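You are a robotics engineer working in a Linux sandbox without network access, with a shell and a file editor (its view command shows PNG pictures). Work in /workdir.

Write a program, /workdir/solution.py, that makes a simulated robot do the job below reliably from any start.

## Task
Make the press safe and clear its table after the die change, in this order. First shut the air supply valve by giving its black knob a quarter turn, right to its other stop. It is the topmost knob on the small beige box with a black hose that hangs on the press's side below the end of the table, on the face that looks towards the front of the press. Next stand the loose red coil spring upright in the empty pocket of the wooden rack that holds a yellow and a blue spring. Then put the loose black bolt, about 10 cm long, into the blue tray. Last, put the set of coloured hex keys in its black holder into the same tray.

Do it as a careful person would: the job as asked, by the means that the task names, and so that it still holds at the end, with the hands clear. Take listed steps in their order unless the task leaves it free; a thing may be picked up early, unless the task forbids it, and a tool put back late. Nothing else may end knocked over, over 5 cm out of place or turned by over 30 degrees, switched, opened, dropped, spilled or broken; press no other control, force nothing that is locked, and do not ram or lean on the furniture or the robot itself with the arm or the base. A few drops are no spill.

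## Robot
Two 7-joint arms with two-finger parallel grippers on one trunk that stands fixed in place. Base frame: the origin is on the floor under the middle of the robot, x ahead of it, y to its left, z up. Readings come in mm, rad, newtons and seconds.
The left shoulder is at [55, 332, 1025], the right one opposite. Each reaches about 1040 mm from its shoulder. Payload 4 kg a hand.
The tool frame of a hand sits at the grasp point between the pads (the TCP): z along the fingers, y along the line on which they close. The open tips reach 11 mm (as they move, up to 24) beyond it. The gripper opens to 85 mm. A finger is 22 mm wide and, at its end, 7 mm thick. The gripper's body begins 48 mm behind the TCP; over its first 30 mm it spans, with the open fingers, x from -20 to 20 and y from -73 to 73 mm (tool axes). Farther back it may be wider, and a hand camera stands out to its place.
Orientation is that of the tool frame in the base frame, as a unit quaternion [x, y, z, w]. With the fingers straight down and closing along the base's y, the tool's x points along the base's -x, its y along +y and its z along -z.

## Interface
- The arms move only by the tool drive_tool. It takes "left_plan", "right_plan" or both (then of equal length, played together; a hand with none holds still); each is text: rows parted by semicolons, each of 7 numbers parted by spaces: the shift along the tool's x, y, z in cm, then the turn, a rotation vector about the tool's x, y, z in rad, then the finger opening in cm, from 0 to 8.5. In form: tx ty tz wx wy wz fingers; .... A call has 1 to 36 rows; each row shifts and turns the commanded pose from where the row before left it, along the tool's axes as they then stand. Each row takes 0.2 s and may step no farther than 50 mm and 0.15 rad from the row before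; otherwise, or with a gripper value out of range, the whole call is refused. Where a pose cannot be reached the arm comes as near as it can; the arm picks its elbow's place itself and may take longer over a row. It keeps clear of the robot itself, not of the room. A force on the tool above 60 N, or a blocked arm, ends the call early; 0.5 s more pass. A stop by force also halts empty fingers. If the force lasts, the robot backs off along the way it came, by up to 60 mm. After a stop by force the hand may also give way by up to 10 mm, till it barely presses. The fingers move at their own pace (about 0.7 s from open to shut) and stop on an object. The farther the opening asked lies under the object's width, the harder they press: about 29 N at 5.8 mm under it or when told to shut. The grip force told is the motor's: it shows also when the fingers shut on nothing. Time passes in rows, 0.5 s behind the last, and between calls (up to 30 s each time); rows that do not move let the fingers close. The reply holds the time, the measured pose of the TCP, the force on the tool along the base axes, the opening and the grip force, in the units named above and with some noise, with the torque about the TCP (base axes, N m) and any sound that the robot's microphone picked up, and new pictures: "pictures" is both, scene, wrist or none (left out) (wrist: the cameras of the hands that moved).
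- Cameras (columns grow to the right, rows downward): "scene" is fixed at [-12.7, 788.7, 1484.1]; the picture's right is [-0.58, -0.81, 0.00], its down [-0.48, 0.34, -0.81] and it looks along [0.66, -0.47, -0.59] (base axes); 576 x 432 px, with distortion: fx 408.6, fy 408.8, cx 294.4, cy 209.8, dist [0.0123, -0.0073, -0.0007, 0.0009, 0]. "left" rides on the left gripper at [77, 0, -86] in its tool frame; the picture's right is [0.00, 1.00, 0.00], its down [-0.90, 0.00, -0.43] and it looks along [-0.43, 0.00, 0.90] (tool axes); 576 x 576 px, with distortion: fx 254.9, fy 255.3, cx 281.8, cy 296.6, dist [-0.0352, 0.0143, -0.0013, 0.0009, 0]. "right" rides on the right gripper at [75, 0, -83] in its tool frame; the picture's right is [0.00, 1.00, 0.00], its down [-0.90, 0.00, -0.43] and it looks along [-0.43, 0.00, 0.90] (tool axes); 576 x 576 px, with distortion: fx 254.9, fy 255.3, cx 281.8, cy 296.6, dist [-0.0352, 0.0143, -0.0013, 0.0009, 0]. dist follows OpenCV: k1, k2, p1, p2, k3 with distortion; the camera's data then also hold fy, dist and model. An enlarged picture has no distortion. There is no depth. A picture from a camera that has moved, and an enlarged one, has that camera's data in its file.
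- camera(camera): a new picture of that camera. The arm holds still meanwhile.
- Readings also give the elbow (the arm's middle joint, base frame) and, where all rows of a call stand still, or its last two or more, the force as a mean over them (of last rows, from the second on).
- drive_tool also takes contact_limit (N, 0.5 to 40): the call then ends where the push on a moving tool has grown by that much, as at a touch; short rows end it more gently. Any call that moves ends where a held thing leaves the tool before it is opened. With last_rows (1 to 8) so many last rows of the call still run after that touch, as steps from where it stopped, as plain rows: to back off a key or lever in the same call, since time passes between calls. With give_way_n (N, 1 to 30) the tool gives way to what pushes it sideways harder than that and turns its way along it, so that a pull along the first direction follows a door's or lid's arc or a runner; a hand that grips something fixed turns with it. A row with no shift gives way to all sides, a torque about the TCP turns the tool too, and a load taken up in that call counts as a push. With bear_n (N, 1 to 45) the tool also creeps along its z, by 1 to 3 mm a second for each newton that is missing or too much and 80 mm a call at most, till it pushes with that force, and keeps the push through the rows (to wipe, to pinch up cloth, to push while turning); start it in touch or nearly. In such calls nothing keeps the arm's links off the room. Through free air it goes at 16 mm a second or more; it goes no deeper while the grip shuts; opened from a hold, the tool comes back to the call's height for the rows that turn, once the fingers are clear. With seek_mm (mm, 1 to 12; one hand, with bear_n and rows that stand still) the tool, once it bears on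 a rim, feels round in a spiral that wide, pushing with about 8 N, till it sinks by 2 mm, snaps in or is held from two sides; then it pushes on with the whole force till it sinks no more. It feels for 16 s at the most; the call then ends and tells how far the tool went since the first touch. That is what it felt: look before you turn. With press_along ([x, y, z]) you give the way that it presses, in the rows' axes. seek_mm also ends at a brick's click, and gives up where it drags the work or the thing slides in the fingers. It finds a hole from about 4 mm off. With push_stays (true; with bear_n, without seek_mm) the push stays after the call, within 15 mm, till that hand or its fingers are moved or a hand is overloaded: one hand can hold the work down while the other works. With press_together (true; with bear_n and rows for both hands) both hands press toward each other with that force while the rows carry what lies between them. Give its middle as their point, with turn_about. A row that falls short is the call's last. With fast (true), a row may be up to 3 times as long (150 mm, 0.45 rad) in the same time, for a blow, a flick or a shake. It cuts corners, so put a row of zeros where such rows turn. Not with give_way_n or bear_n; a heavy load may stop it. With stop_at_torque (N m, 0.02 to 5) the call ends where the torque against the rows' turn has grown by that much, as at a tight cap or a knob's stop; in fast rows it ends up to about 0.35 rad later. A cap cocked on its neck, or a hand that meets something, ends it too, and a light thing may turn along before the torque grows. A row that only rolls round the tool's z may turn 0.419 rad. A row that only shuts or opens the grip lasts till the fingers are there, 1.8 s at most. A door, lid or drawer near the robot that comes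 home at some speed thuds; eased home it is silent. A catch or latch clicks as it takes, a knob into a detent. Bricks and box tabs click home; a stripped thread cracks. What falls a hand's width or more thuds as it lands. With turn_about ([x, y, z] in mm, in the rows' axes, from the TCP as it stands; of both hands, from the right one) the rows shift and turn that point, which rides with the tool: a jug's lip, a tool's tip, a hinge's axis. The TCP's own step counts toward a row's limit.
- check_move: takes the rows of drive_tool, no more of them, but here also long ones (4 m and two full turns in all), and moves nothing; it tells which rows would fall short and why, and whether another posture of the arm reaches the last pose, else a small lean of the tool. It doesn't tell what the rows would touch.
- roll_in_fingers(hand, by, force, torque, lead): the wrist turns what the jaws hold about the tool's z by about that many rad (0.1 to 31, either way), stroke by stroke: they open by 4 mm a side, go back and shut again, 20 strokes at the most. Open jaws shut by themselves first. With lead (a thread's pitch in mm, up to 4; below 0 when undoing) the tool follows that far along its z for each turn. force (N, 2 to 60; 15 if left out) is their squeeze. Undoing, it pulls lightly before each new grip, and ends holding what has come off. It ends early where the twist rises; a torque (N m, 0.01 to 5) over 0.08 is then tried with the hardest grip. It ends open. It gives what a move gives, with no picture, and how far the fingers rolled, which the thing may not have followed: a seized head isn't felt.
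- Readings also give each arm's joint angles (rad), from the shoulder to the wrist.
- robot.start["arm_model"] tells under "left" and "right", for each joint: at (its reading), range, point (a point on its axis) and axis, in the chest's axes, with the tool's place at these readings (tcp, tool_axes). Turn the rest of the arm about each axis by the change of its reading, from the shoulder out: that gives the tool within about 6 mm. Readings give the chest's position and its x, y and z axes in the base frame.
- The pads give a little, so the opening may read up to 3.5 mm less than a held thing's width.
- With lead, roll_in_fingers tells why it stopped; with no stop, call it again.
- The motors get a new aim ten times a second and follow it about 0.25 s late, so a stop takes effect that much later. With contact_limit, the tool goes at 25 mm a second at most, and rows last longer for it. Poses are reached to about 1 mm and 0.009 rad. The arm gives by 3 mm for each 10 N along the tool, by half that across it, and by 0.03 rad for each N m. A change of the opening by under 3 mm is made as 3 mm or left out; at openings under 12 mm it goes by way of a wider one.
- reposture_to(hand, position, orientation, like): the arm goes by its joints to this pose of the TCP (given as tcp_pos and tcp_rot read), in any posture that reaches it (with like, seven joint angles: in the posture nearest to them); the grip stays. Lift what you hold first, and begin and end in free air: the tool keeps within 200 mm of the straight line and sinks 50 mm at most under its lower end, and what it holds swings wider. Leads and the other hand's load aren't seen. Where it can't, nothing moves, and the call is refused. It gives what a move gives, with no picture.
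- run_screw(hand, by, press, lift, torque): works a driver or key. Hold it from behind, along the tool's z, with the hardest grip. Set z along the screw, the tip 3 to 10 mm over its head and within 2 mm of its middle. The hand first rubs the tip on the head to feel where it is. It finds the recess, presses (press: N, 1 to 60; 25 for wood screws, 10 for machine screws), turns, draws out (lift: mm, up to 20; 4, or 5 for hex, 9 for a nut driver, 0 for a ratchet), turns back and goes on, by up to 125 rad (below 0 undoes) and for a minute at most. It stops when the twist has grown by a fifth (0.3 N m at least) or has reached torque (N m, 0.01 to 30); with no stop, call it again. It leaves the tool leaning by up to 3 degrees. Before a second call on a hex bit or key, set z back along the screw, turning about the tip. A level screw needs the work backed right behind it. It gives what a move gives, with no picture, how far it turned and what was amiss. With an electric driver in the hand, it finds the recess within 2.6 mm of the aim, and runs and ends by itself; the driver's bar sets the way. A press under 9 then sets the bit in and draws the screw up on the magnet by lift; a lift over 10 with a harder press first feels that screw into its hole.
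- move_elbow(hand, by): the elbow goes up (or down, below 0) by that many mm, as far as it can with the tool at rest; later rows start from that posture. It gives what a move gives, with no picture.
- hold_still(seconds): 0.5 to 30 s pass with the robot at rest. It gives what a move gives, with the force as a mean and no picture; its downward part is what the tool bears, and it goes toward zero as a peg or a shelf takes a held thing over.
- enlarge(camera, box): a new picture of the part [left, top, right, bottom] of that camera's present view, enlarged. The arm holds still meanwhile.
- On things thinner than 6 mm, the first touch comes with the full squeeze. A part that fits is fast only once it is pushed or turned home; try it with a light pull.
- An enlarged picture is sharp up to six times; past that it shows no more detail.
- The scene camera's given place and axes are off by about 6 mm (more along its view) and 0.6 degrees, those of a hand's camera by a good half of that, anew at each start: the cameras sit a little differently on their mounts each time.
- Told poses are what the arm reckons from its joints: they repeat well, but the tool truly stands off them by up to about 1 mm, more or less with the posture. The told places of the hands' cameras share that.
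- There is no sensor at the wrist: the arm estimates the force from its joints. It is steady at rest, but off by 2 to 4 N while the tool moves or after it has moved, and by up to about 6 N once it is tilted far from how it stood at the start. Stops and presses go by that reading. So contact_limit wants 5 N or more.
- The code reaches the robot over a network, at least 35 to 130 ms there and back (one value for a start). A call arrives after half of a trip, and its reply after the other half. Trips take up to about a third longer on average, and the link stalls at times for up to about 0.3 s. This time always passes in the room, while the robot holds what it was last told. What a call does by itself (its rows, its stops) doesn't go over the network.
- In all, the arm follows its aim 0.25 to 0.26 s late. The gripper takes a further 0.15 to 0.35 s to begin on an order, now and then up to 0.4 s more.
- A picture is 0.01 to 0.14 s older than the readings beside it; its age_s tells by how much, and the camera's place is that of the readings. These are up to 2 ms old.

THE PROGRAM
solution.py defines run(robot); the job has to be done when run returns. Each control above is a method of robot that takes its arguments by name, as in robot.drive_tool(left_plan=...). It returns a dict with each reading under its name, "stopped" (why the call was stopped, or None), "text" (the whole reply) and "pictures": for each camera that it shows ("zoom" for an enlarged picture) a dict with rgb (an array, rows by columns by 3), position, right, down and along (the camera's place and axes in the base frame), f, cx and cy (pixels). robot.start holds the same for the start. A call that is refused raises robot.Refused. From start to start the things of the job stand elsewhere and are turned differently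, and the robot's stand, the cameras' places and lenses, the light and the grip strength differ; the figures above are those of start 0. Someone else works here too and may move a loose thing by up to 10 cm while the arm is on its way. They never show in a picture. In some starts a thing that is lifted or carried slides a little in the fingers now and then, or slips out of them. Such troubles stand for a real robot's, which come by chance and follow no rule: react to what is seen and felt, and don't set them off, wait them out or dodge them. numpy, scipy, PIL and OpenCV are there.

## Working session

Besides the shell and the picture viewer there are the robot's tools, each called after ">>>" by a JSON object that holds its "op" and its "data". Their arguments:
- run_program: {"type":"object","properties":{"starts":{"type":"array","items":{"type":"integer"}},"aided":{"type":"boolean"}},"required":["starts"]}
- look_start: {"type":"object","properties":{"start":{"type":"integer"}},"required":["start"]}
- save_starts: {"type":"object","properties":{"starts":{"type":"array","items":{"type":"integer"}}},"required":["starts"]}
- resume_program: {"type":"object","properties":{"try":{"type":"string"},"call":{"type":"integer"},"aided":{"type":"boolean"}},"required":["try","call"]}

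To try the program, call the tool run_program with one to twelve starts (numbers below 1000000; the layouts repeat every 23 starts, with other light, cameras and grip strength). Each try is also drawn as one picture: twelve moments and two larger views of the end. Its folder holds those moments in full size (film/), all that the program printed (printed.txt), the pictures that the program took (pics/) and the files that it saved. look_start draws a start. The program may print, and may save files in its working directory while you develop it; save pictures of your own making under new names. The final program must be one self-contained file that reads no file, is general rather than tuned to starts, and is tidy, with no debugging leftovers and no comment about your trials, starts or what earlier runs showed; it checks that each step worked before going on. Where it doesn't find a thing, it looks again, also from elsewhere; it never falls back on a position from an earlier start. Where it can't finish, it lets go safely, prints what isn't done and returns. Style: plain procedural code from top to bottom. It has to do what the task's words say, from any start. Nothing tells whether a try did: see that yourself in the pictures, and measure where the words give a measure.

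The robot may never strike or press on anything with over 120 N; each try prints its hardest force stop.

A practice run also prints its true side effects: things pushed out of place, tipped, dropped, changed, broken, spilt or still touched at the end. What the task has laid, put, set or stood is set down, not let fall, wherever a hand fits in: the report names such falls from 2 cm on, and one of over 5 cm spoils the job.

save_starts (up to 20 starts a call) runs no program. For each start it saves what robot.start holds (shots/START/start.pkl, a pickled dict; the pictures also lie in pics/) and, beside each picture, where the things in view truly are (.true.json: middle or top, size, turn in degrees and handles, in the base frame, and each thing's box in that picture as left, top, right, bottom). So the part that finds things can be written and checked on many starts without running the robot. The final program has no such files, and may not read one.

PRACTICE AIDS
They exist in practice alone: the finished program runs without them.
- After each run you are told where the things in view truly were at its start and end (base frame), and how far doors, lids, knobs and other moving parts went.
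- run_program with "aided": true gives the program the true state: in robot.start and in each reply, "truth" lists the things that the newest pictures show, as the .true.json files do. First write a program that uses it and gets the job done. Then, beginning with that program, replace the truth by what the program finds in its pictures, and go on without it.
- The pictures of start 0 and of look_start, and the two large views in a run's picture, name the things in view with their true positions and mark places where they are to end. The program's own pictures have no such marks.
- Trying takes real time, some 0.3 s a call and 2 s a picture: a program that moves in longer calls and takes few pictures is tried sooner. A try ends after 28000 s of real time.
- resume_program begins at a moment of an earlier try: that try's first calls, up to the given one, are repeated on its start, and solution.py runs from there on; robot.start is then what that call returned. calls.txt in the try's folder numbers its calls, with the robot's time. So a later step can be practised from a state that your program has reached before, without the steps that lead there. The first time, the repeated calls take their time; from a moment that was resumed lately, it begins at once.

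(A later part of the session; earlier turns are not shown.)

```bash
cd /workdir; ls; ls dev dev/parts runs; wc -l dev/parts/*; cat dev/parts/p0_head.py
```

```text
dev
pics
runs
shots
solution.py
start0
dev:
common.py
kin.py
m0.png
m1.png
m2.png
m3.png
mont.py
o1.txt
o2.txt
off.py
ortho.py
parts
summ.py
t.png
t1.py
t2.py
t3.py
t4.py
tile.py
x1.py
x2.py
x3.py
xlib.py

dev/parts:
dbg.py
p0_head.py
p1_motion.py
p3_plan.py

runs:
003_start8
004_start1
005_start1
006_start1
   28 dev/parts/dbg.py
  225 dev/parts/p0_head.py
  217 dev/parts/p1_motion.py
  197 dev/parts/p3_plan.py
  667 total
"""Shut the press's air valve, rack the red spring, and put the bolt and the hex keys into the tray.

Lengths are in mm. A pose is a 4 x 4 matrix in the robot's base frame. The press frame has its origin on the floor
under the valve's knob, x along the table away from its end, and y towards the front of the press.
"""
from itertools import product
from types import SimpleNamespace

import cv2
import numpy as np
from scipy import ndimage, optimize
from scipy.spatial.transform import Rotation

HANDS = ("left", "right")
UPPER_ARM, FOREARM, WRIST_TO_TCP = 420.7, 314.4, 309.5
STRETCH = 729.0

TABLE_Z = 900.0
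SLOTS = (229.0, 419.0, 609.0)
KNOB_Z = 533.0
POCKET = np.array([138.6, -310.0, 911.0])
POCKET_PITCH, RACK_TOP = 58.0, 945.0
SPRING_RADIUS, SPRING_LENGTH = 19.5, 90.0
BOLT_RADIUS, BOLT_LENGTH, HEAD_WIDTH, HEAD_HEIGHT = 11.0, 100.0, 42.0, 18.0
KEYS_SIZE = np.array([105.0, 36.0, 28.0])
TRAY_SIZE = np.array([160.0, 220.0, 75.0])
TRAY_FLOOR = 4.0
GRIP_WIDTH = {"spring": 39.0, "bolt": 22.0, "keys": 36.0, "tray": 8.0}
OPEN_WIDTH = {"spring": 68.0, "bolt": 56.0, "keys": 85.0, "tray": 40.0}
RELEASE = 16.0
HOVER = 130.0
EASY = 7.5

# The press and what stands around it, as boxes (x0, x1, y0, y1, z0, z1) in the press frame.
FURNITURE = {
    "table": (20, 2500, -640, 200, 750, 900),
    "bed": (62, 2500, -640, 132, 0, 750),
    "studs": (100, 2500, -640, 200, 660, 750),
    "bracket": (-30, 20, 115, 165, 770, 850),
    "valve box": (-45, 62, -110, 0, 330, 590),
    "transformer": (-430, -60, -680, -130, 0, 710),
    "column": (50, 280, -950, -640, 0, 2500),
    "clamp": (495, 700, -280, -220, 900, 975),
    "die": (650, 2500, -640, -85, 900, 2500),
    "step block": (402, 458, -116, -64, 900, 936),
    "control desk": (130, 600, 800, 960, 0, 730),
    "pedestal": (-750, -380, 380, 850, 0, 390),
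    "conveyor": (-3000, -300, -2000, -1000, 0, 900),
}
# The robot's own beam, column and mast, in the base frame.
TRUNK = ((-220, 165, -465, 465, 660, 740), (-90, 90, -90, 90, 0, 660), (-170, -30, -70, 70, 740, 1700))

state = SimpleNamespace()


class Trouble(Exception):
    """A step could not be done."""


# ---------------------------------------------------------------- geometry

def make_pose(position=(0, 0, 0), rotation=np.eye(3)):
    position, rotation = np.asarray(position, float), np.asarray(rotation, float)
    pose = np.zeros(np.broadcast_shapes(position.shape[:-1], rotation.shape[:-2]) + (4, 4))
    pose[..., :3, :3], pose[..., :3, 3], pose[..., 3, 3] = rotation, position, 1
    return pose


def turn(axis, angle):
    """The rotation matrices for angles (rad) about the axis x, y or z."""
    angle = np.asarray(angle, float)
    vectors = angle.reshape(-1, 1) * np.eye(3)["xyz".index(axis)]
    return Rotation.from_rotvec(vectors).as_matrix().reshape(angle.shape + (3, 3))


def spin(axis, angle):
    return make_pose(rotation=turn(axis, angle))


def shift(x=0.0, y=0.0, z=0.0):
    return make_pose(np.stack(np.broadcast_arrays(x, y, z), -1))


def apply(pose, points):
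    return np.asarray(points, float) @ np.swapaxes(pose[..., :3, :3], -1, -2) + (
        pose[..., None, :3, 3] if pose.ndim > 2 else pose[:3, 3])


def unit(vector):
    return vector / np.linalg.norm(vector, axis=-1, keepdims=True)


def heading(pose):
    return np.arctan2(pose[..., 1, 0], pose[..., 0, 0])


def wrap(angle, period=2 * np.pi):
    return (angle + period / 2) % period - period / 2


def pointing(azimuth, tilt, roll=0.0):
    """The tool's axes with the fingers tilted from straight down towards an azimuth; unrolled, the camera is on top."""
    return turn("z", azimuth) @ turn("y", np.pi - np.asarray(tilt)) @ turn("z", np.pi + np.asarray(roll))


def between(poses, step, swing):
    """Poses along the straight way through the given ones, the first left out."""
    way = []
    for a, b in zip(poses[:-1], poses[1:]):
        move, rotation = b[:3, 3] - a[:3, 3], Rotation.from_matrix(a[:3, :3].T @ b[:3, :3]).as_rotvec()
        count = max(1, int(np.ceil(max(np.linalg.norm(move) / step, np.linalg.norm(rotation) / swing))))
        share = np.arange(1, count + 1)[:, None] / count
        way.append(make_pose(a[:3, 3] + share * move, a[:3, :3] @ Rotation.from_rotvec(share * rotation).as_matrix()))
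    return np.concatenate(way)


# ---------------------------------------------------------------- shapes and clearance

def box(frame, limits, rounding=0.0):
    """A solid: its pose, its half sizes and the radius of its upright edges."""
    low, high = np.array(limits, float).reshape(3, 2).T
    return frame @ make_pose((low + high) / 2), (high - low) / 2, rounding


def post(frame, radius, z0, z1):
    return box(frame, (-radius, radius, -radius, radius, z0, z1), radius)


def thing_solids(name, pose):
    """The solids of a loose thing, whose frame lies at the middle of its underside."""
    if name == "spring":
        return [post(pose, SPRING_RADIUS, 0, SPRING_LENGTH)]
    if name == "bolt":
        h = HEAD_WIDTH / 2
        return [post(pose, BOLT_RADIUS, 0, BOLT_LENGTH), box(pose, (-h, h, -h, h, 0, HEAD_HEIGHT))]
    if name == "keys":
        x, y, z = KEYS_SIZE
        return [box(pose, (-x / 2, x / 2, -y / 2, y / 2, 0, z))]
    x, y, z = TRAY_SIZE / (2, 2, 1)
    return [box(pose, limits) for limits in (
        (-x, -x + 9, -y, y, 0, z), (x - 9, x, -y, y, 0, z), (-x, x, -y, -y + 9, 0, z), (-x, x, y - 9, y, 0, z),
        (-x, x, -y, y, 0, TRAY_FLOOR))]


def rack_solids():
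    rack = state.press @ make_pose(POCKET)
    solids = [box(rack, (-36, 2 * POCKET_PITCH + 36, -36, 36, -11, RACK_TOP - POCKET[2]))]
    return solids + [post(rack @ shift(k * POCKET_PITCH), SPRING_RADIUS + 2, 0, SPRING_LENGTH) for k in (1, 2)]


def room_solids(without=(), things=None):
    """Everything that a hand has to keep clear of, apart from the named things."""
    solids = [box(state.press, limits) for name, limits in FURNITURE.items() if name not in without]
    solids += [box(np.eye(4), limits) for limits in TRUNK]
    if "rack" not in without:
        solids += rack_solids()
    for name, pose in (state.things if things is None else things).items():
        if name not in without:
            solids += thing_solids(name, pose)
    return solids


def distance(points, solid):
    pose, half, rounding = solid
    x, y, z = np.moveaxis(np.abs((points - pose[:3, 3]) @ pose[:3, :3]) - half, -1, 0)
    x, y = x + rounding, y + rounding
    side = np.hypot(np.maximum(x, 0), np.maximum(y, 0)) + np.minimum(np.maximum(x, y), 0) - rounding
    return np.hypot(np.maximum(side, 0), np.maximum(z, 0)) + np.minimum(np.maximum(side, z), 0)


def clearance(centres, radii, solids, enough=80.0):
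    """The least gap between each set of balls and the solids."""
    gaps = np.full(centres.shape[:-2], enough)
    middle = centres.mean(-2)
    extent = (np.linalg.norm(centres - middle[..., None, :], axis=-1) + radii).max(-1)
    for solid in solids:
        near = distance(middle, solid) - extent < gaps
        gaps[near] = np.minimum(gaps[near], (distance(centres[near], solid) - radii).min(-1))
    return gaps


def finger_tip(width):
    """How far the tips reach beyond the TCP at an opening."""
    return np.sqrt(57.15 ** 2 - (width / 2 - 5.1) ** 2) - 32.2


def hand_balls(width):
    """Balls (x, y, z, radius) in the tool frame that fill the gripper with its camera."""
    inner, tip = width / 2, finger_tip(width)
    knuckle = np.array([np.interp(width, (0, 40, 85), (56, 62, 65)), np.interp(width, (0, 40, 85), (-68, -80, -92))])
    finger = [(x, inner + 3.5, tip - 3.5, 3.5) for x in (-8, 0, 8)]
    finger += [(x, inner + 6.5, tip - z, 6.5) for x in (-5, 5) for z in (13, 23, 33)]
    finger += [(x, inner + 8, tip - 45, 7) for x in (-13, 13)]
    finger += [(x, y, z, 8) for x in (-6, 6) for y, z in np.linspace((inner + 25, tip - 47), knuckle, 5)]
    finger += [(x, y, z, 7) for x in (-13, 13) for y, z in np.linspace((inner + 8, tip - 45), (13, -76), 4)[1:]]
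    finger += [(0, 14, -68, 20), (0, 24, -84, 20)]
    balls = finger + [(x, -y, z, r) for x, y, z, r in finger]
    balls += [(x, y, -112, 14) for x, y in 25 * turn("z", np.arange(10) * np.pi / 5)[:, :2, 0]]
    balls += [(0, 0, z, 41) for z in (-135, -160, -190, -220)]
    balls += [(81, 0, -100, 22), (55, 0, -116, 9), (-44, 0, -97, 17), (-44, 0, -112, 17)]
    balls += [(x, y, -153, 15) for x in (45, 64) for y in (-34, -12, 12, 34)]
    return np.array(balls)


def thing_balls(name):
    """Balls that fill a loose thing, in its own frame."""
    if name == "spring":
        return np.array([(0, 0, z, SPRING_RADIUS) for z in np.linspace(15, SPRING_LENGTH - 15, 5)]
                        + [(x, y, z, 5) for x, y in 14.5 * turn("z", np.arange(8) * np.pi / 4)[:, :2, 0]
                           for z in (5, SPRING_LENGTH - 5)])
    if name == "bolt":
        return np.array([(0, 0, z, BOLT_RADIUS) for z in np.linspace(20, BOLT_LENGTH - 9, 6)]
                        + [(x, y, 9, 9) for x, y in product((-14, 0, 14), repeat=2)])
    if name == "tray":
        x, y = TRAY_SIZE[:2] / 2 - 10
        rim = [(a, b) for a in np.linspace(-x, x, 9) for b in np.linspace(-y, y, 12) if abs(a) == x or abs(b) == y]
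        return np.array([(a, b, z, r) for a, b in rim for z, r in ((25, 5), (65, 10))])
    return np.array([(x, y, z, 8) for x in np.linspace(-46, 46, 8) for y in (-11, 11) for z in (8, 20)])


def balls_gap(poses, balls, solids, enough=80.0):
    poses = np.reshape(poses, (-1, 4, 4))
    return clearance(apply(poses, balls[:, :3]), balls[:, 3], solids, enough)
```

```bash
cd /workdir; cat dev/parts/p1_motion.py
```

```text
# ---------------------------------------------------------------- the arms' kinematics

def forward(hand, joints):
    """The tool poses, and the joints' points and axes, for rows of joint angles."""
    model = state.robot.start["arm_model"][hand]
    joints = np.atleast_2d(joints)
    frame = np.broadcast_to(state.chest, (len(joints), 4, 4))
    points, axes = [], []
    for point, axis, change in zip(np.array(model["point"]), unit(np.array(model["axis"])), (joints - model["at"]).T):
        points.append(frame[:, :3, :3] @ point + frame[:, :3, 3])
        axes.append(frame[:, :3, :3] @ axis)
        rotation = Rotation.from_rotvec(change[:, None] * axis).as_matrix()
        frame = frame @ make_pose(point - rotation @ point, rotation)
    tool = make_pose(model["tcp"], Rotation.from_matrix(np.transpose(model["tool_axes"])).as_matrix())
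    return frame @ tool, np.stack(points, 1), np.stack(axes, 1)


def joint_range(hand):
    return np.array(state.robot.start["arm_model"][hand]["range"]).T


def shoulder(hand):
    points = state.robot.start["arm_model"][hand]["point"]
    return apply(state.chest, [points[0][0], points[0][1], points[1][2]])


def stretch(hand, poses):
    """How far the wrist is from the shoulder."""
    return np.linalg.norm(poses[..., :3, 3] - WRIST_TO_TCP * poses[..., :3, 2] - shoulder(hand), axis=-1)


def converge(hand, joints, pose):
    """Move rows of joint angles to a pose by the least change. Gives the angles and what is left of the error."""
    low, high = joint_range(hand)
    for _ in range(12):
        tool, points, axes = forward(hand, joints)
        twist = Rotation.from_matrix(pose[:3, :3] @ np.swapaxes(tool[:, :3, :3], 1, 2)).as_rotvec()
        error = np.hstack([pose[:3, 3] - tool[:, :3, 3], 300 * twist])
        if np.abs(error).max() < 0.3:
            break
        slope = np.concatenate([np.cross(axes, tool[:, None, :3, 3] - points), 300 * axes], 2)
        change = (slope @ np.linalg.solve(np.swapaxes(slope, 1, 2) @ slope + 50 * np.eye(6), error[..., None]))[..., 0]
        joints = np.clip(joints + change / np.maximum(1, np.abs(change).max(1, keepdims=True) / 0.3), low, high)
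    return joints, np.linalg.norm(error, axis=1)


def postures(hand, pose):
    """Joint angles that reach a pose, for several swings of the elbow and both bends of the wrist."""
    reach = pose[:3, 3] - WRIST_TO_TCP * pose[:3, 2] - shoulder(hand)
    length, side = np.linalg.norm(reach), 1 if hand == "left" else -1
    if not 260 < length < UPPER_ARM + FOREARM - 2:
        return np.zeros((0, 7))
    along = reach / length
    across = unit(np.cross(along, (0, 0, 1)))
    bend = np.arccos((UPPER_ARM ** 2 + length ** 2 - FOREARM ** 2) / (2 * UPPER_ARM * length))
    found = []
    for swing in (0, -0.35, 0.35, -0.7, 0.7):
        upper = np.cos(bend) * along + np.sin(bend) * (np.cos(swing) * np.cross(across, along) + np.sin(swing) * across)
        fore = unit(reach - UPPER_ARM * upper)
        hinge = unit(np.cross(upper, fore))
        a = np.column_stack([np.cross(hinge, upper), hinge, upper])
        b = np.column_stack([np.cross(hinge, fore), hinge, fore]).T @ pose[:3, :3] * (-1, -1, 1)
        for lean, flip in product((1, -1), repeat=2):
            angles = [[np.arctan2(s * m[1, 2], s * m[0, 2]), s * np.arccos(np.clip(m[2, 2], -1, 1)),
                       np.arctan2(s * m[2, 1], -s * m[2, 0])] for m, s in ((a, lean), (b, flip))]
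            found.append(np.r_[angles[0], np.arccos(upper @ fore), angles[1]] * (-side, 1, side, 1, side, 1, side))
    low, high = joint_range(hand)
    found = np.array([q for q in found if np.all((q > low) & (q < high)) and abs(q[0]) < 2.2]).reshape(-1, 7)
    if not len(found):
        return found
    found, error = converge(hand, found, pose)
    return found[error < 1]


def follow(hand, joints, poses):
    """The joint angles on the straight way through the poses for each first posture, and the worst miss of each."""
    tracks, misses = [np.atleast_2d(joints)], 0
    for pose in between(poses, 40, 0.15):
        joints, error = converge(hand, tracks[-1], pose)
        tracks.append(joints)
        misses = np.maximum(misses, error)
    return np.stack(tracks, 1), misses


def arm_balls(points):
    """The centres and radii of balls that fill the links, given the joints' points."""
    upper = np.linspace(points[:, 1], points[:, 3], 7, axis=1)[:, 2:]
    fore = np.linspace(points[:, 3], points[:, 5], 6, axis=1)[:, 1:]
    wrist = (0.7 * points[:, 5] + 0.3 * points[:, 6])[:, None]
    return np.concatenate([upper, fore, wrist], 1), np.array([55, 55, 55, 58, 66, 58, 50, 50, 50, 56, 48.0])


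def other_arm(hand):
    other = HANDS[1 - HANDS.index(hand)]
    tool, points, _ = forward(other, joints_of(other))
    centres, radii = arm_balls(points)
    solids = [post(make_pose(centre), radius, -radius, radius) for centre, radius in zip(centres[0], radii)]
    return solids + [box(tool[0], (-60, 100, -76, 76, -260, 25)), post(make_pose(shoulder(other)), 65, -290, 65)]


def arm_gap(hand, joints, solids, balls=None):
    """The least gap to the solids for rows of joint angles: of the links, and of balls that ride with the tool."""
    tool, points, _ = forward(hand, joints)
    gaps = clearance(*arm_balls(points), solids)
    return gaps if balls is None else np.minimum(gaps, balls_gap(tool, balls, solids))


def best_posture(hand, poses, solids, joints=None):
    """A posture for the first pose from which the arm can follow them all with its links clear, or None."""
    joints = postures(hand, poses[0]) if joints is None else np.atleast_2d(joints)
    if not len(joints):
        return None
    tracks, misses = follow(hand, joints, poses)
    low, high = joint_range(hand)
    spare = np.minimum(tracks - low, high - tracks).min((1, 2))
    gaps = arm_gap(hand, tracks.reshape(-1, 7), solids).reshape(len(joints), -1).min(1)
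    cost = (0.3 * np.linalg.norm(joints - joints_of(hand), axis=1) + np.abs(np.diff(tracks, axis=1)).max(2).sum(1)
            + 0.5 * np.abs(joints[:, 2]) - 6 * np.minimum(spare, 0.3) - gaps / 25)
    cost[(misses > 2) | (gaps < 12) | (spare < 0.03)] = np.inf
    return joints[np.argmin(cost)] if np.isfinite(cost.min()) else None


def route(hand, goal, solids, balls):
    """Joint angles that lead from the present posture to the goal, bent round the solids, or None."""
    start, (low, high) = joints_of(hand), joint_range(hand)
    wanted = min(45, arm_gap(hand, [start, goal], solids, balls).min() - 3)
    best, shares = np.linspace(start, goal, 4), np.linspace(0, 1, 9)[1:, None]
    for spread in (0, 0.2, 0.5, 0.4, 0.3, 0.2, 0.6, 0.4, 0.3, 0.2, 0.1, 0.8, 0.5, 0.3, 0.2, 0.1):
        trials = np.repeat(best[None], 40 if spread else 1, 0)
        bends = state.random.normal(size=(len(trials) - 1, 1, 7)) + 0.6 * state.random.normal(size=trials[1:, 1:3].shape)
        trials[1:, 1:3] = np.clip(trials[1:, 1:3] + spread * bends, low + 0.05, high - 0.05)
        steps = np.diff(trials, axis=1)
        samples = trials[:, :-1, None] + shares * steps[:, :, None]
        gaps = arm_gap(hand, samples.reshape(-1, 7), solids, balls).reshape(len(trials), -1)
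        lack = np.maximum(wanted - gaps, 0)
        choice = np.argmin(lack.sum(1) + 10 * np.linalg.norm(steps, axis=2).sum(1))
        best = trials[choice]
        if not lack[choice].any():
            break
    if lack[choice].max() > wanted / 2 and lack[choice].max() > 2:
        return None
    return best if spread else best[[0, -1]]


# ---------------------------------------------------------------- moving

def call(control, **arguments):
    """Use a control of the robot and keep its readings."""
    reply = getattr(state.robot, control)(**arguments)
    state.reading.update({key: value for key, value in reply.items() if key.startswith(HANDS)})
    return reply


def tool_pose(hand):
    return make_pose(state.reading[hand + "_tcp_pos"], Rotation.from_quat(state.reading[hand + "_tcp_rot"]).as_matrix())


def joints_of(hand):
    return np.array(state.reading[hand + "_joint angles"], float)


def opening(hand):
    return state.reading[hand + "_width"]


def drive(hand, poses, width=None, step=40.0, swing=0.12, **options):
    """Move the tool straight through the poses, by so much a row. Gives the reason for an early stop, or None."""
    if width is not None:
        state.width[hand] = float(np.clip(width, 0, 85))
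    way = np.concatenate([[tool_pose(hand)], between([tool_pose(hand), *poses], step, swing)])
    moves = np.linalg.inv(way[:-1]) @ way[1:]
    rows = np.column_stack([moves[:, :3, 3] / 10, Rotation.from_matrix(moves[:, :3, :3]).as_rotvec(),
                            np.full(len(moves), state.width[hand] / 10)])
    for first in range(0, len(rows), 36):
        plan = "; ".join(" ".join(f"{value:.4f}" for value in row) for row in rows[first:first + 36])
        reply = call("drive_tool", **{hand + "_plan": plan}, **options)
        if reply["stopped"]:
            return reply["stopped"]
    return None


def set_fingers(hand, width):
    """Open or shut the fingers where the hand stands. Gives the opening that they come to."""
    drive(hand, [tool_pose(hand)], width)
    return opening(hand)


def travel(hand, goal, balls=None):
    """Take the arm through free air to a posture."""
    balls = hand_balls(opening(hand)) if balls is None else balls
    for _ in range(4):
        way = route(hand, goal, room_solids() + other_arm(hand), balls)
        if way is None:
            continue
        hops = [q for a, b in zip(way[:-1], way[1:])
                for q in np.linspace(a, b, 2 + int(np.abs((b - a) * (1.5, 1.5, 1, 1, 1, 1, 0.5)).max() / 0.9))[1:]]
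        try:
            for joints, pose in zip(hops, forward(hand, hops)[0]):
                if call("reposture_to", hand=hand, position=pose[:3, 3].tolist(), like=joints.tolist(),
                        orientation=Rotation.from_matrix(pose[:3, :3]).as_quat().tolist())["stopped"]:
                    raise Trouble(f"the {hand} arm was stopped on its way")
            return
        except state.robot.Refused:
            continue
    raise Trouble(f"the {hand} arm found no clear way")


def begin(robot):
    start = robot.start
    state.robot, state.random = robot, np.random.default_rng(0)
    state.reading = {key: value for key, value in start.items() if key.startswith(HANDS)}
    state.chest = make_pose(start["chest position"], np.transpose(start["chest axes"]))
    state.width = {hand: min(opening(hand), 85.0) for hand in HANDS}
    state.home = {hand: joints_of(hand) for hand in HANDS}
    state.things = {}
```

```bash
cd /workdir; cat dev/parts/p3_plan.py; cat dev/parts/dbg.py
```

```text
# ---------------------------------------------------------------- planning a pick and a place

def grid(*axes):
    return [values.ravel() for values in np.meshgrid(*axes, indexing="ij")]


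def grips(name, pose, skew=0.0):
    """Ways to take a thing: the tool's pose in the thing's frame before and after the fingers shut, a cost, and a
    number that is the same for grips that hold it alike. The shutting fingers may turn the keys by up to skew."""
    pad = shift(z=12 - finger_tip(GRIP_WIDTH[name]))
    if name == "tray":
        side, along, tilt, roll = grid(np.arange(4), np.linspace(-1, 1, 7), np.radians(np.arange(-65, 66, 10)), (0, np.pi))
        out, run = np.where(side % 2, TRAY_SIZE[0], TRAY_SIZE[1]) / 2, np.where(side % 2, TRAY_SIZE[1], TRAY_SIZE[0]) / 2
        place = spin("z", side * np.pi / 2) @ shift(along * (run - 40), out - 5, TRAY_SIZE[2] - 5)
        tools = place @ make_pose(rotation=pointing(0, tilt, roll)) @ pad
        return tools, tools, 0.5 * np.abs(along) + np.abs(tilt), np.arange(len(tools))
    if name == "keys":
        end, along, askew, tilt, roll = grid((0, np.pi), (-32, -16, 0, 16), np.radians(np.arange(-skew, skew + 1, 10)),
                                             np.radians(np.arange(0, 66, 5)), (0, np.pi))
        place = spin("z", end) @ shift(along, 0, 4 + 12 * np.cos(tilt) + 11 * np.sin(tilt))
        return (place @ make_pose(rotation=pointing(askew, tilt, roll)) @ pad,
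                place @ make_pose(rotation=pointing(0, tilt, roll)) @ pad,
                6 * askew ** 2 + np.abs(along) / 30 + 0.5 * tilt, 100 * along + 10 * tilt + 10 * roll)
    length = SPRING_LENGTH if name == "spring" else BOLT_LENGTH
    azimuth, tilt = grid(np.radians(np.arange(0, 360, 10)), np.radians(np.arange(10, 71, 5)))
    tools = make_pose((0, 0, length - 20), pointing(azimuth, tilt)) @ pad
    return tools, tools, 0.5 * np.abs(tilt - 0.5), tilt


def approach(tools):
    """The way back from a grip: between straight up and back along the fingers."""
    return unit((0, 0, 1) - tools[..., :3, 2])


def backed(tools, length):
    return make_pose(approach(tools) * length) @ tools


def tool_cost(hand, tools, widths, solids):
    """How awkward and how tight each tool pose is, with its way in; infinite where it is out of reach or touches."""
    cost = np.full(len(tools), np.inf)
    reach = stretch(hand, tools)
    outward = unit((tools[:, :3, 3] - shoulder(hand)) * (1, 1, 0))
    facing = np.sum(outward * (tools[:, :3, 2] + tools[:, :3, 0]), 1)
    rows = np.flatnonzero((reach < STRETCH) & (reach > 330) & (facing > -0.6))
    gaps = np.full(len(tools), 20.0)
    for width, back in [(width, 0) for width in widths] + [(widths[0], back) for back in (15, 35, 60, 90)]:
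        gaps[rows] = np.minimum(gaps[rows], balls_gap(backed(tools[rows], back), hand_balls(width), solids, 20.0))
        rows = rows[gaps[rows] > 3]
    cost[rows] = (12 / gaps + np.maximum(reach - 690, 0) / 30 + 0.7 * (1.4 - facing))[rows]
    return cost


def carry_way(name, hand, pick, place, grip, solids):
    """The lowest clear way for the tool from a pick to a place, or None."""
    if name == "tray":
        return [pick, shift(z=1) @ pick, shift(z=1) @ place]
    load = thing_balls(name)
    load[:, :3] = apply(np.linalg.inv(grip), load[:, :3])
    balls = np.vstack([hand_balls(GRIP_WIDTH[name]), load])
    for rise in range(25, 170, 15):
        way = [pick, shift(z=rise) @ pick, shift(z=pick[2, 3] + rise - place[2, 3]) @ place]
        if stretch(hand, np.array(way)).max() > STRETCH + 3:
            return None
        if balls_gap(between(way[1:], 12, 0.1), balls, solids, 20.0).min() > 14:
            return way
    return None


def pick_costs(name, hand, before, things):
    """The cost of each grip on a thing where it lies."""
    picks, pose = things[name] @ before, things[name]
    cost = tool_cost(hand, picks, (OPEN_WIDTH[name],), room_solids((name, "table"), things) + thing_solids(name, pose))
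    rows = np.flatnonzero(np.isfinite(cost))
    table = [box(state.press, FURNITURE["table"])]
    cost[rows[balls_gap(picks[rows], hand_balls(GRIP_WIDTH[name]), table) < 2]] = np.inf
    return cost


def plan_move(name, goals, goal_cost, things, skew=0.0):
    """The best way to take a thing from where it is to one of the goal poses, or None."""
    riders = [other for other in things if name == "tray" != other and in_tray(other, things)]
    width, others, best = GRIP_WIDTH[name], room_solids((name, "table", *riders), things), None
    if not len(goals):
        return None
    before, after, grip_cost, kinds = grips(name, things[name], skew)
    for hand in HANDS:
        picks, cost = things[name] @ before, grip_cost + pick_costs(name, hand, before, things)
        order = np.argsort(cost)[:np.isfinite(cost).sum()]
        for index in order[np.sort(np.unique(kinds[order], return_index=True)[1])][:30]:
            if best and cost[index] + goal_cost.min() + 0.6 > best.cost:
                break
            places = goals @ after[index]
            total = cost[index] + goal_cost + tool_cost(hand, places, (width + RELEASE, width), others)
            for choice in np.argsort(total)[:3]:
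                if not np.isfinite(total[choice]) or best and total[choice] >= best.cost - 0.1:
                    break
                way = carry_way(name, hand, picks[index], places[choice], after[index], others)
                if way is None:
                    continue
                poses = [backed(picks[index], HOVER), *way, places[choice], backed(places[choice], 90)]
                joints = best_posture(hand, poses, room_solids((name,), things))
                if joints is not None:
                    best = SimpleNamespace(hand=hand, before=before[index], after=after[index], goal=goals[choice],
                                           joints=joints, cost=total[choice])
                    break
    return best


def pocket_goals():
    yaw = np.radians(np.arange(0, 360, 5))
    return state.press @ make_pose(POCKET, turn("z", yaw)), np.zeros(len(yaw))


def tray_goals(name, things):
    """Poses in which a thing rests on the tray's floor, clear of its walls and of what is in it, and their costs."""
    x, y, yaw = grid(np.arange(-48, 49, 12), np.arange(-75, 76, 15), np.radians(np.arange(0, 360, 10)))
    goals = things["tray"] @ make_pose(np.column_stack([x, y, 0 * x + TRAY_FLOOR]), turn("z", yaw))
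    solids = thing_solids("tray", things["tray"])[:4]
    solids += [solid for other in ("bolt", "keys") if other != name for solid in thing_solids(other, things[other])]
    gaps = balls_gap(goals, thing_balls(name), solids, 25.0)
    cost = 20 / np.maximum(gaps, 1)
    if name == "bolt":
        cost += (75 - np.abs(y)) / 10 + (48 - np.abs(x)) / 60
    rows = np.flatnonzero(gaps > 7)
    return goals[rows], cost[rows]


def staging_goals(things):
    """Free places on the table, clear of its slots and of the tray's way, where a hand can take the keys steeply."""
    x, y, yaw = grid(np.arange(90, 340, 30), np.arange(-220, -70, 30), np.radians(np.arange(0, 360, 15)))
    goals = state.press @ make_pose(np.column_stack([x, y, 0 * x + TABLE_Z]), turn("z", yaw))
    slots = [box(state.press, (x - 5, x + 5, -640, 200, 800, 1000)) for x in (15, *SLOTS)]
    gaps = balls_gap(goals, thing_balls("keys"), room_solids(("keys", "table"), things) + slots, 50.0)
    far = np.min([np.linalg.norm((goals[:, :3, 3] - shoulder(hand))[:, :2], axis=1) for hand in HANDS], 0)
    return goals[gaps > 12], (40 / np.maximum(gaps, 1) + np.maximum(far - 680, 0) / 30)[gaps > 12]


def plan_tray_pull(things):
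    """A move of the tray towards the robot after which a hand can set the keys down in it, or None."""
    tray, inside = things["tray"], [name for name in things if name != "tray" and in_tray(name, things)]
    solids = room_solids(("tray", "table", *inside), things)
    for pull, side in product((80, 140, 200, 250, 300), (0, -0.25)):
        move = make_pose(state.press[:3, :3] @ (pull * unit(np.array([-1, side, 0]))))
        moved = {name: move @ pose if name in ("tray", *inside) else pose for name, pose in things.items()}
        if apply(np.linalg.inv(state.press), moved["tray"][:3, 3])[0] < FURNITURE["table"][0] + 100:
            break
        if balls_gap(between([tray, moved["tray"]], 20, 1), thing_balls("tray"), solids)[1:].min() < 4:
            continue
        onward = plan_move("keys", *tray_goals("keys", moved), moved, 10)
        if onward and onward.cost < EASY:
            plan = plan_move("tray", moved["tray"][None], np.zeros(1), things)
            if plan:
                return plan
    return None


def plan_nudge(things):
    """A push on one end of the keys that swings them round till a hand can take them: the hand, its poses, a posture."""
    keys, balls = things["keys"], hand_balls(0)
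    others = room_solids(("keys", "table"), things)
    before, _, grip_cost, _ = grips("keys", keys, 20)
    best, least = None, np.inf
    for end, side, angle in product((1, -1), (1, -1), np.radians((30, 50, 70))):
        pivot = keys @ shift(-25 * end)
        swings = pivot @ spin("z", np.linspace(0, angle, 6) * end * side) @ np.linalg.inv(pivot)
        if balls_gap(swings[1:] @ keys, thing_balls("keys"), others).min() < 1:
            continue
        after = {**things, "keys": swings[-1] @ keys}
        gain = min((grip_cost + pick_costs("keys", hand, before, after)).min() for hand in HANDS)
        spots = (swings @ keys @ shift(38 * end, -side * KEYS_SIZE[1] / 2))[:, :3, 3]
        pushes = side * (swings @ keys)[:, :3, 1]
        for hand, aside, tilt in product(HANDS, (0, -0.25, 0.25, -0.5, 0.5), np.radians((20, 35, 45, 52, 60))):
            out = spots[-1] - shoulder(hand)
            rotation = pointing(np.arctan2(out[1], out[0]) + aside, tilt)
            centres = balls[:, :3] @ rotation.T
            centres[:, 2] += (height := 3 - (centres[:, 2] - balls[:, 3]).min())
            low = centres[:, 2] < KEYS_SIZE[2]
            front = centres[low][np.argmax(pushes @ centres[low].T + balls[low, 3], axis=1)] * (1, 1, 0) + 4 * pushes
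            way = make_pose(np.vstack([spots[0] - front[0] - 16 * pushes[0], spots - front]) + (0, 0, height), rotation)
            if min(gain, 20) + angle >= least or stretch(hand, way).max() > STRETCH:
                continue
            cost = min(gain, 20) + angle + tool_cost(hand, way[:1], (0,), others + thing_solids("keys", keys))[0]
            cost += 12 / max(balls_gap(way, balls, others, 20.0).min() - 3, 0.01)
            if cost < least:
                joints = best_posture(hand, [backed(way[0], HOVER), *way, backed(way[-1], 90)], others)
                if joints is not None:
                    best, least = SimpleNamespace(hand=hand, way=way, joints=joints, cost=cost), cost
    return best


def in_tray(name, things):
    """Whether the middle of a thing lies within the tray's walls and below its rim."""
    middle = apply(np.linalg.inv(things["tray"]) @ things[name], thing_balls(name)[:, :3].mean(0))
    return bool(np.all(np.abs(middle) < (TRAY_SIZE[0] / 2 - 12, TRAY_SIZE[1] / 2 - 12, TRAY_SIZE[2])))


# ---- development only
import json, time
np.set_printoptions(precision=2, suppress=True, linewidth=200)
NAMES={'die spring':'spring','short slot bolt':'bolt','parts tray':'tray','hex key set':'keys'}
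def truth_things(truth):
    out={}
    for t in truth:
        if t['name'] in NAMES:
            c=np.array(t['centre'],float); c[2]=t['foot_top_z'][0]
            out[NAMES[t['name']]]=make_pose(c,turn('z',np.radians(t['yaw'])))
    return out
def truth_press(truth):
    pk=[t for t in truth if t['name']=='free spring pocket'][0]
    R=turn('z',np.radians(pk['yaw']-90))
    return make_pose(np.array(pk['top'])-R@POCKET,R)
_call=call
def call(control,**a):
    try:
        r=_call(control,**a)
    except state.robot.Refused as e:
        print('   REFUSED',control,e); raise
    if 'truth' in r: state.truth=r['truth']
    state.ncall=getattr(state,'ncall',0)+1
    if control in('drive_tool','reposture_to') and getattr(state,'verbose',True):
        h=a.get('hand') or ('left' if 'left_plan' in a else 'right')
        p=apply(np.linalg.inv(state.press),tool_pose(h)[:3,3]) if hasattr(state,'press') else tool_pose(h)[:3,3]
        print(f"  [{state.ncall}] {r['time_s']:.1f} {control[:5]} {h[0]} {p.round(1)} q{joints_of(h)} w{opening(h)} F{r[h+'_wrist_force']}",r['stopped'] or '',r.get('sound',''))
    return r
```

```bash
cd /workdir; cat dev/common.py dev/off.py dev/t4.py dev/x3.py dev/tile.py
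```

```text
import pickle,json,numpy as np,cv2
def load(s):
    d=pickle.load(open(f'/workdir/shots/{s}/start.pkl','rb'))
    T={}
    for c in ['scene','left','right']:
        for t in json.load(open(f'/workdir/shots/{s}/pics/000_{c}.true.json'))['things']: T.setdefault(t['name'],t)
    return d,T
def press_frame(T):
    pk=T['free spring pocket']; a=np.radians(pk['yaw']-90)
    R=np.array([[np.cos(a),-np.sin(a),0],[np.sin(a),np.cos(a),0],[0,0,1]])
    o=np.array(pk['top'])-R@np.array([138.6,-310,911])
    return R,o
def proj(c,P):
    d=np.asarray(P,float)-np.asarray(c['position'])
    z=d@np.asarray(c['along']); x=d@np.asarray(c['right'])/z; y=d@np.asarray(c['down'])/z
    if 'dist' in c:
        k1,k2,p1,p2,k3=c['dist']; r=x*x+y*y; g=1+k1*r+k2*r*r+k3*r**3
        x,y=x*g+2*p1*x*y+p2*(r+2*x*x),y*g+p1*(r+2*y*y)+2*p2*x*y
    return np.stack([c['cx']+c['f']*x,c['cy']+c.get('fy',c['f'])*y],-1)
def ray(c,uv):
    uv=np.asarray(uv,float).reshape(-1,1,2)
    K=np.array([[c['f'],0,c['cx']],[0,c.get('fy',c['f']),c['cy']],[0,0,1]])
    n=cv2.undistortPoints(uv,K,np.array(c.get('dist',np.zeros(5)),float)).reshape(-1,2)
    return n[:,:1]*np.asarray(c['right'])+n[:,1:]*np.asarray(c['down'])+np.asarray(c['along'])
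def loadpic(f):
    c=json.load(open(f[:-4]+'.json')); c={k:(np.array(v) if isinstance(v,list) else v) for k,v in c.items()}
    c['rgb']=cv2.imread(f)[:,:,::-1].copy(); return c
def warp(c,P):
    uv=proj(c,P).astype(np.float32)
    return cv2.remap(c['rgb'],uv[...,0],uv[...,1],cv2.INTER_LINEAR)
def topress(c,R,o):
    c=dict(c); c['position']=(np.asarray(c['position'])-o)@R
    for k in ('right','down','along'): c[k]=np.asarray(c[k])@R
    return c
def pic(s,name):
    d,T=load(s); R,o=press_frame(T); return topress(d['pictures'][name],R,o)
def tri(obs):
    A=np.zeros((3,3));b=np.zeros(3)
    for c,uv in obs:
        r=ray(c,uv)[0]; r/=np.linalg.norm(r); M=np.eye(3)-np.outer(r,r); A+=M; b+=M@c['position']
    p=np.linalg.solve(A,b); return p,[float(np.linalg.norm(proj(c,p)-uv).round(1)) for c,uv in obs]
def onz(c,uv,z):
    r=ray(c,uv)[0]; return c['position']+r*(z-c['position'][2])/r[2]
import sys,pickle,time,types
sys.path.insert(0,'/workdir/dev')
import common
def build(*parts):
    ns={}
    src=''.join(open(f'/workdir/dev/parts/{p}.py').read() for p in parts)
    exec(compile(src,'sol','exec'),ns); return ns
def setup(ns,s):
    d,T=common.load(s); ns['begin'](types.SimpleNamespace(start=d)); st=ns['state']
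    st.press=ns['truth_press'](T.values()); st.things=ns['truth_things'](T.values()); return d,T
from off import *
ns=build('p0_head','p1_motion','p3_plan','dbg'); globals().update(ns)
def desc(name,p,things):
    if p is None: return 'NONE'
    pk=things[name]@p.before; pl=p.goal@p.after
    rad=lambda T:np.degrees(wrap(np.arctan2(T[1,2],T[0,2])-np.arctan2(*(T[:2,3]-shoulder(p.hand)[:2])[::-1])))
    g=np.linalg.inv(things['tray'])@p.goal
    return f"{p.hand[0]} c{p.cost:.1f} tilt{np.degrees(np.arccos(-pk[2,2])):.0f} az{rad(pk):.0f}/{rad(pl):.0f} sk{np.degrees(np.arcsin(p.before[0,1])):.0f} up{pk[2,0]:.1f} str{stretch(p.hand,pk):.0f}/{stretch(p.hand,pl):.0f}"+(f" at{g[:2,3].round()}" if name!='spring' else '')
for s in map(int,sys.argv[1:]):
    setup(ns,s); t=time.time(); th=state.things
    th['spring']=state.press@make_pose(POCKET)
    p=plan_move('bolt',*tray_goals('bolt',th),th); th['bolt']=p.goal; print(s,'bolt',desc('bolt',p,th))
    for it in range(5):
        t=time.time()
        p=plan_move('keys',*tray_goals('keys',th),th,10)
        if p and p.cost<EASY: print('   keys',desc('keys',p,th),round(time.time()-t,1)); break
        p=plan_tray_pull(th)
        if p:
            print('   pull',desc('tray',p,th),round(time.time()-t,1)); M=p.goal@np.linalg.inv(th['tray']); th['tray']=p.goal; th['bolt']=M@th['bolt']; continue
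        p=plan_move('keys',*staging_goals(th),th,30)
        if p:
            print('   stage',desc('keys',p,th),round(time.time()-t,1)); th['keys']=p.goal; continue
        p=plan_nudge(th)
        print('   nudge',p and (p.hand,round(p.cost,1),np.degrees(np.arccos(-p.way[0][2,2])).round(),apply(np.linalg.inv(state.press),p.way[[0,-1],:3,3]).round().tolist()),round(time.time()-t,1)); break
def run(robot):
    begin(robot)
    state.press=truth_press(robot.start['truth']); state.things=truth_things(robot.start['truth'])
    def look(p,z,x):
        z=unit(np.array(z,float)); x=np.array(x,float); x=unit(x-z*(x@z))
        return state.press@make_pose(p,np.column_stack([x,np.cross(z,x),z]))
    z=unit(np.array([0.28,-0.94,-0.18])); k=np.array([0,15,533.])
    poses=[look(k-150*z,z,[-.3,0,1]),look(k-60*z,z,[-1,0,1]),look(k-60*z,z,[0,0,1]),look([-150,30,620],[1,-.3,-.5],[0,0,1]),look(k-150*z,z,[-.3,0,1])]
    t=time.time()
    q=best_posture('left',poses[:3],room_solids()); print(q,time.time()-t)
    travel('left',q); print(time.time()-t)
    call('camera',camera='left'); call('enlarge',camera='left',box=[230,180,350,300]);call('camera',camera='scene')
    for p in poses[1:3]:
        drive('left',[p],pictures='wrist'); call('enlarge',camera='left',box=[200,200,370,370])
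    p=look([-110,110,600],[0.6,-.7,-.4],[0,0,1])
    print(balls_gap(p,hand_balls(85),room_solids()))
    drive('left',[p],pictures='wrist'); call('enlarge',camera='left',box=[200,200,370,370])
    drive('left',[poses[0]])
    travel('left',state.home['left'])
    poses=[state.press@make_pose([x,-280,1060],pointing(0,np.radians(60))) for x in (100,250,350,380,390,400,405,410,413,416)]
    poses[0]=state.press@make_pose([100,-280,1120],pointing(0,np.radians(45)))
    travel('right',best_posture('right',poses[:3],room_solids()))
    call('camera',camera='right')
    for p in poses[1:]:
        drive('right',[p],pictures='wrist' if p is poses[1] else 'none'); print(stretch('right',p),(tool_pose('right')-p)[:3,3])
import sys,cv2,numpy as np
# usage: tile.py out ncols scale files...
out,nc,sc=sys.argv[1],int(sys.argv[2]),float(sys.argv[3])
ims=[]
for f in sys.argv[4:]:
    im=cv2.imread(f); im=cv2.resize(im,None,fx=sc,fy=sc,interpolation=cv2.INTER_AREA if sc<1 else cv2.INTER_CUBIC)
    cv2.putText(im,'/'.join(f.split('/')[-3::2])[:-4],(4,14),0,0.45,(0,255,255),1); ims.append(im)
H=max(i.shape[0] for i in ims);W=max(i.shape[1] for i in ims)
nr=(len(ims)+nc-1)//nc
M=np.zeros((nr*H,nc*W,3),np.uint8)
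for k,i in enumerate(ims): M[k//nc*H:k//nc*H+i.shape[0],k%nc*W:k%nc*W+i.shape[1]]=i
cv2.imwrite(out,M)
```

View /workdir/start0/pics/000_scene.png

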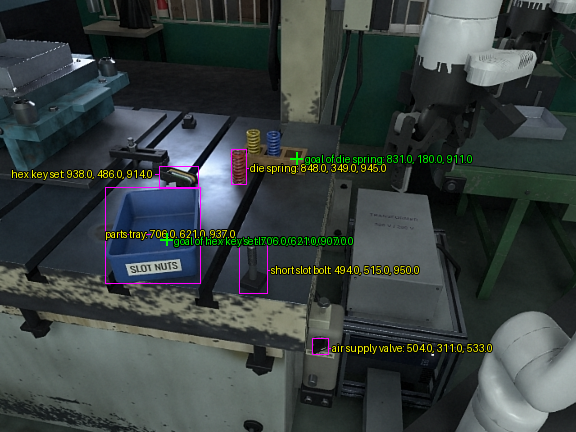

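```bash
cd /workdir; ls runs/006_start1 runs/006_start1/pics; cat runs/006_start1/calls.txt | head -30; ls shots/1 shots/1/pics; cat shots/1/pics/000_scene.true.json | head -c 3500
```

```text
runs/006_start1:
calls.txt
film
film.png
pics
printed.txt
solution.py

runs/006_start1/pics:
000_left.json
000_left.png
000_right.json
000_right.png
000_scene.json
000_scene.png
009_left.json
009_left.png
010_zoom.json
010_zoom.png
011_scene.json
011_scene.png
012_left.json
012_left.png
013_zoom.json
013_zoom.png
014_left.json
014_left.png
015_zoom.json
015_zoom.png
016_left.json
016_left.png
018_zoom.json
018_zoom.png
030_right.json
030_right.png
031_right.json
031_right.png
1 2.5 s reposture_to
2 4.4 s reposture_to
3 6.5 s reposture_to
4 8.7 s reposture_to
5 11.3 s reposture_to
6 14.1 s reposture_to
7 14.1 s camera
8 14.2 s enlarge
9 14.3 s camera
10 15.9 s drive_tool
11 16.0 s enlarge
12 18.0 s drive_tool
13 18.1 s enlarge
14 19.6 s drive_tool
15 19.7 s enlarge
16 21.5 s drive_tool
17 24.1 s reposture_to
18 26.6 s reposture_to
19 29.1 s reposture_to
20 31.7 s reposture_to
21 34.4 s reposture_to
22 39.0 s reposture_to
23 43.5 s reposture_to
24 43.5 s camera
25 45.1 s drive_tool
26 46.3 s drive_tool
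27 47.3 s drive_tool
28 48.0 s drive_tool
29 48.8 s drive_tool
30 49.6 s drive_tool
shots/1:
pics
start.pkl

shots/1/pics:
000_left.json
000_left.png
000_left.true.json
000_right.json
000_right.png
000_right.true.json
000_scene.json
000_scene.png
000_scene.true.json
{"time_s": 0.0, "things": [{"name": "air supply valve", "centre": [626.0, -36.0, 533.0], "handles": [[626.0, -26.0, 533.0]], "moves": "turns", "axis": [0.0, -1.0, 0.0], "pivot": [626.0, -50.0, 533.0], "now": 45.0, "shut_open": [-45.0, 45.0], "box": [343, 333, 361, 348]}, {"name": "die spring", "centre": [885.0, -282.0, 945.0], "size": [39.0, 39.0, 90.0], "yaw": 160.0, "tilt": 0, "foot_top_z": [900.0, 990.0], "box": [272, 133, 286, 168]}, {"name": "free spring pocket", "top": [765.0, -360.0, 911.0], "size": [44.0, 44.0], "yaw": 90.0}, {"name": "short slot bolt", "centre": [693.0, -98.0, 950.0], "size": [42.0, 42.0, 100.0], "yaw": 54.0, "tilt": 0, "foot_top_z": [900.0, 1000.0], "box": [326, 184, 351, 227]}, {"name": "parts tray", "centre": [983.0, 76.0, 937.0], "size": [160.0, 220.0, 75.0], "yaw": -79.0, "tilt": 0, "foot_top_z": [900.0, 975.0], "box": [132, 200, 249, 276]}, {"name": "hex key set", "centre": [950.0, -166.0, 914.0], "size": [105.0, 36.0, 28.0], "yaw": -72.0, "tilt": 0, "foot_top_z": [900.0, 928.0], "box": [236, 166, 251, 201]}]}
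```

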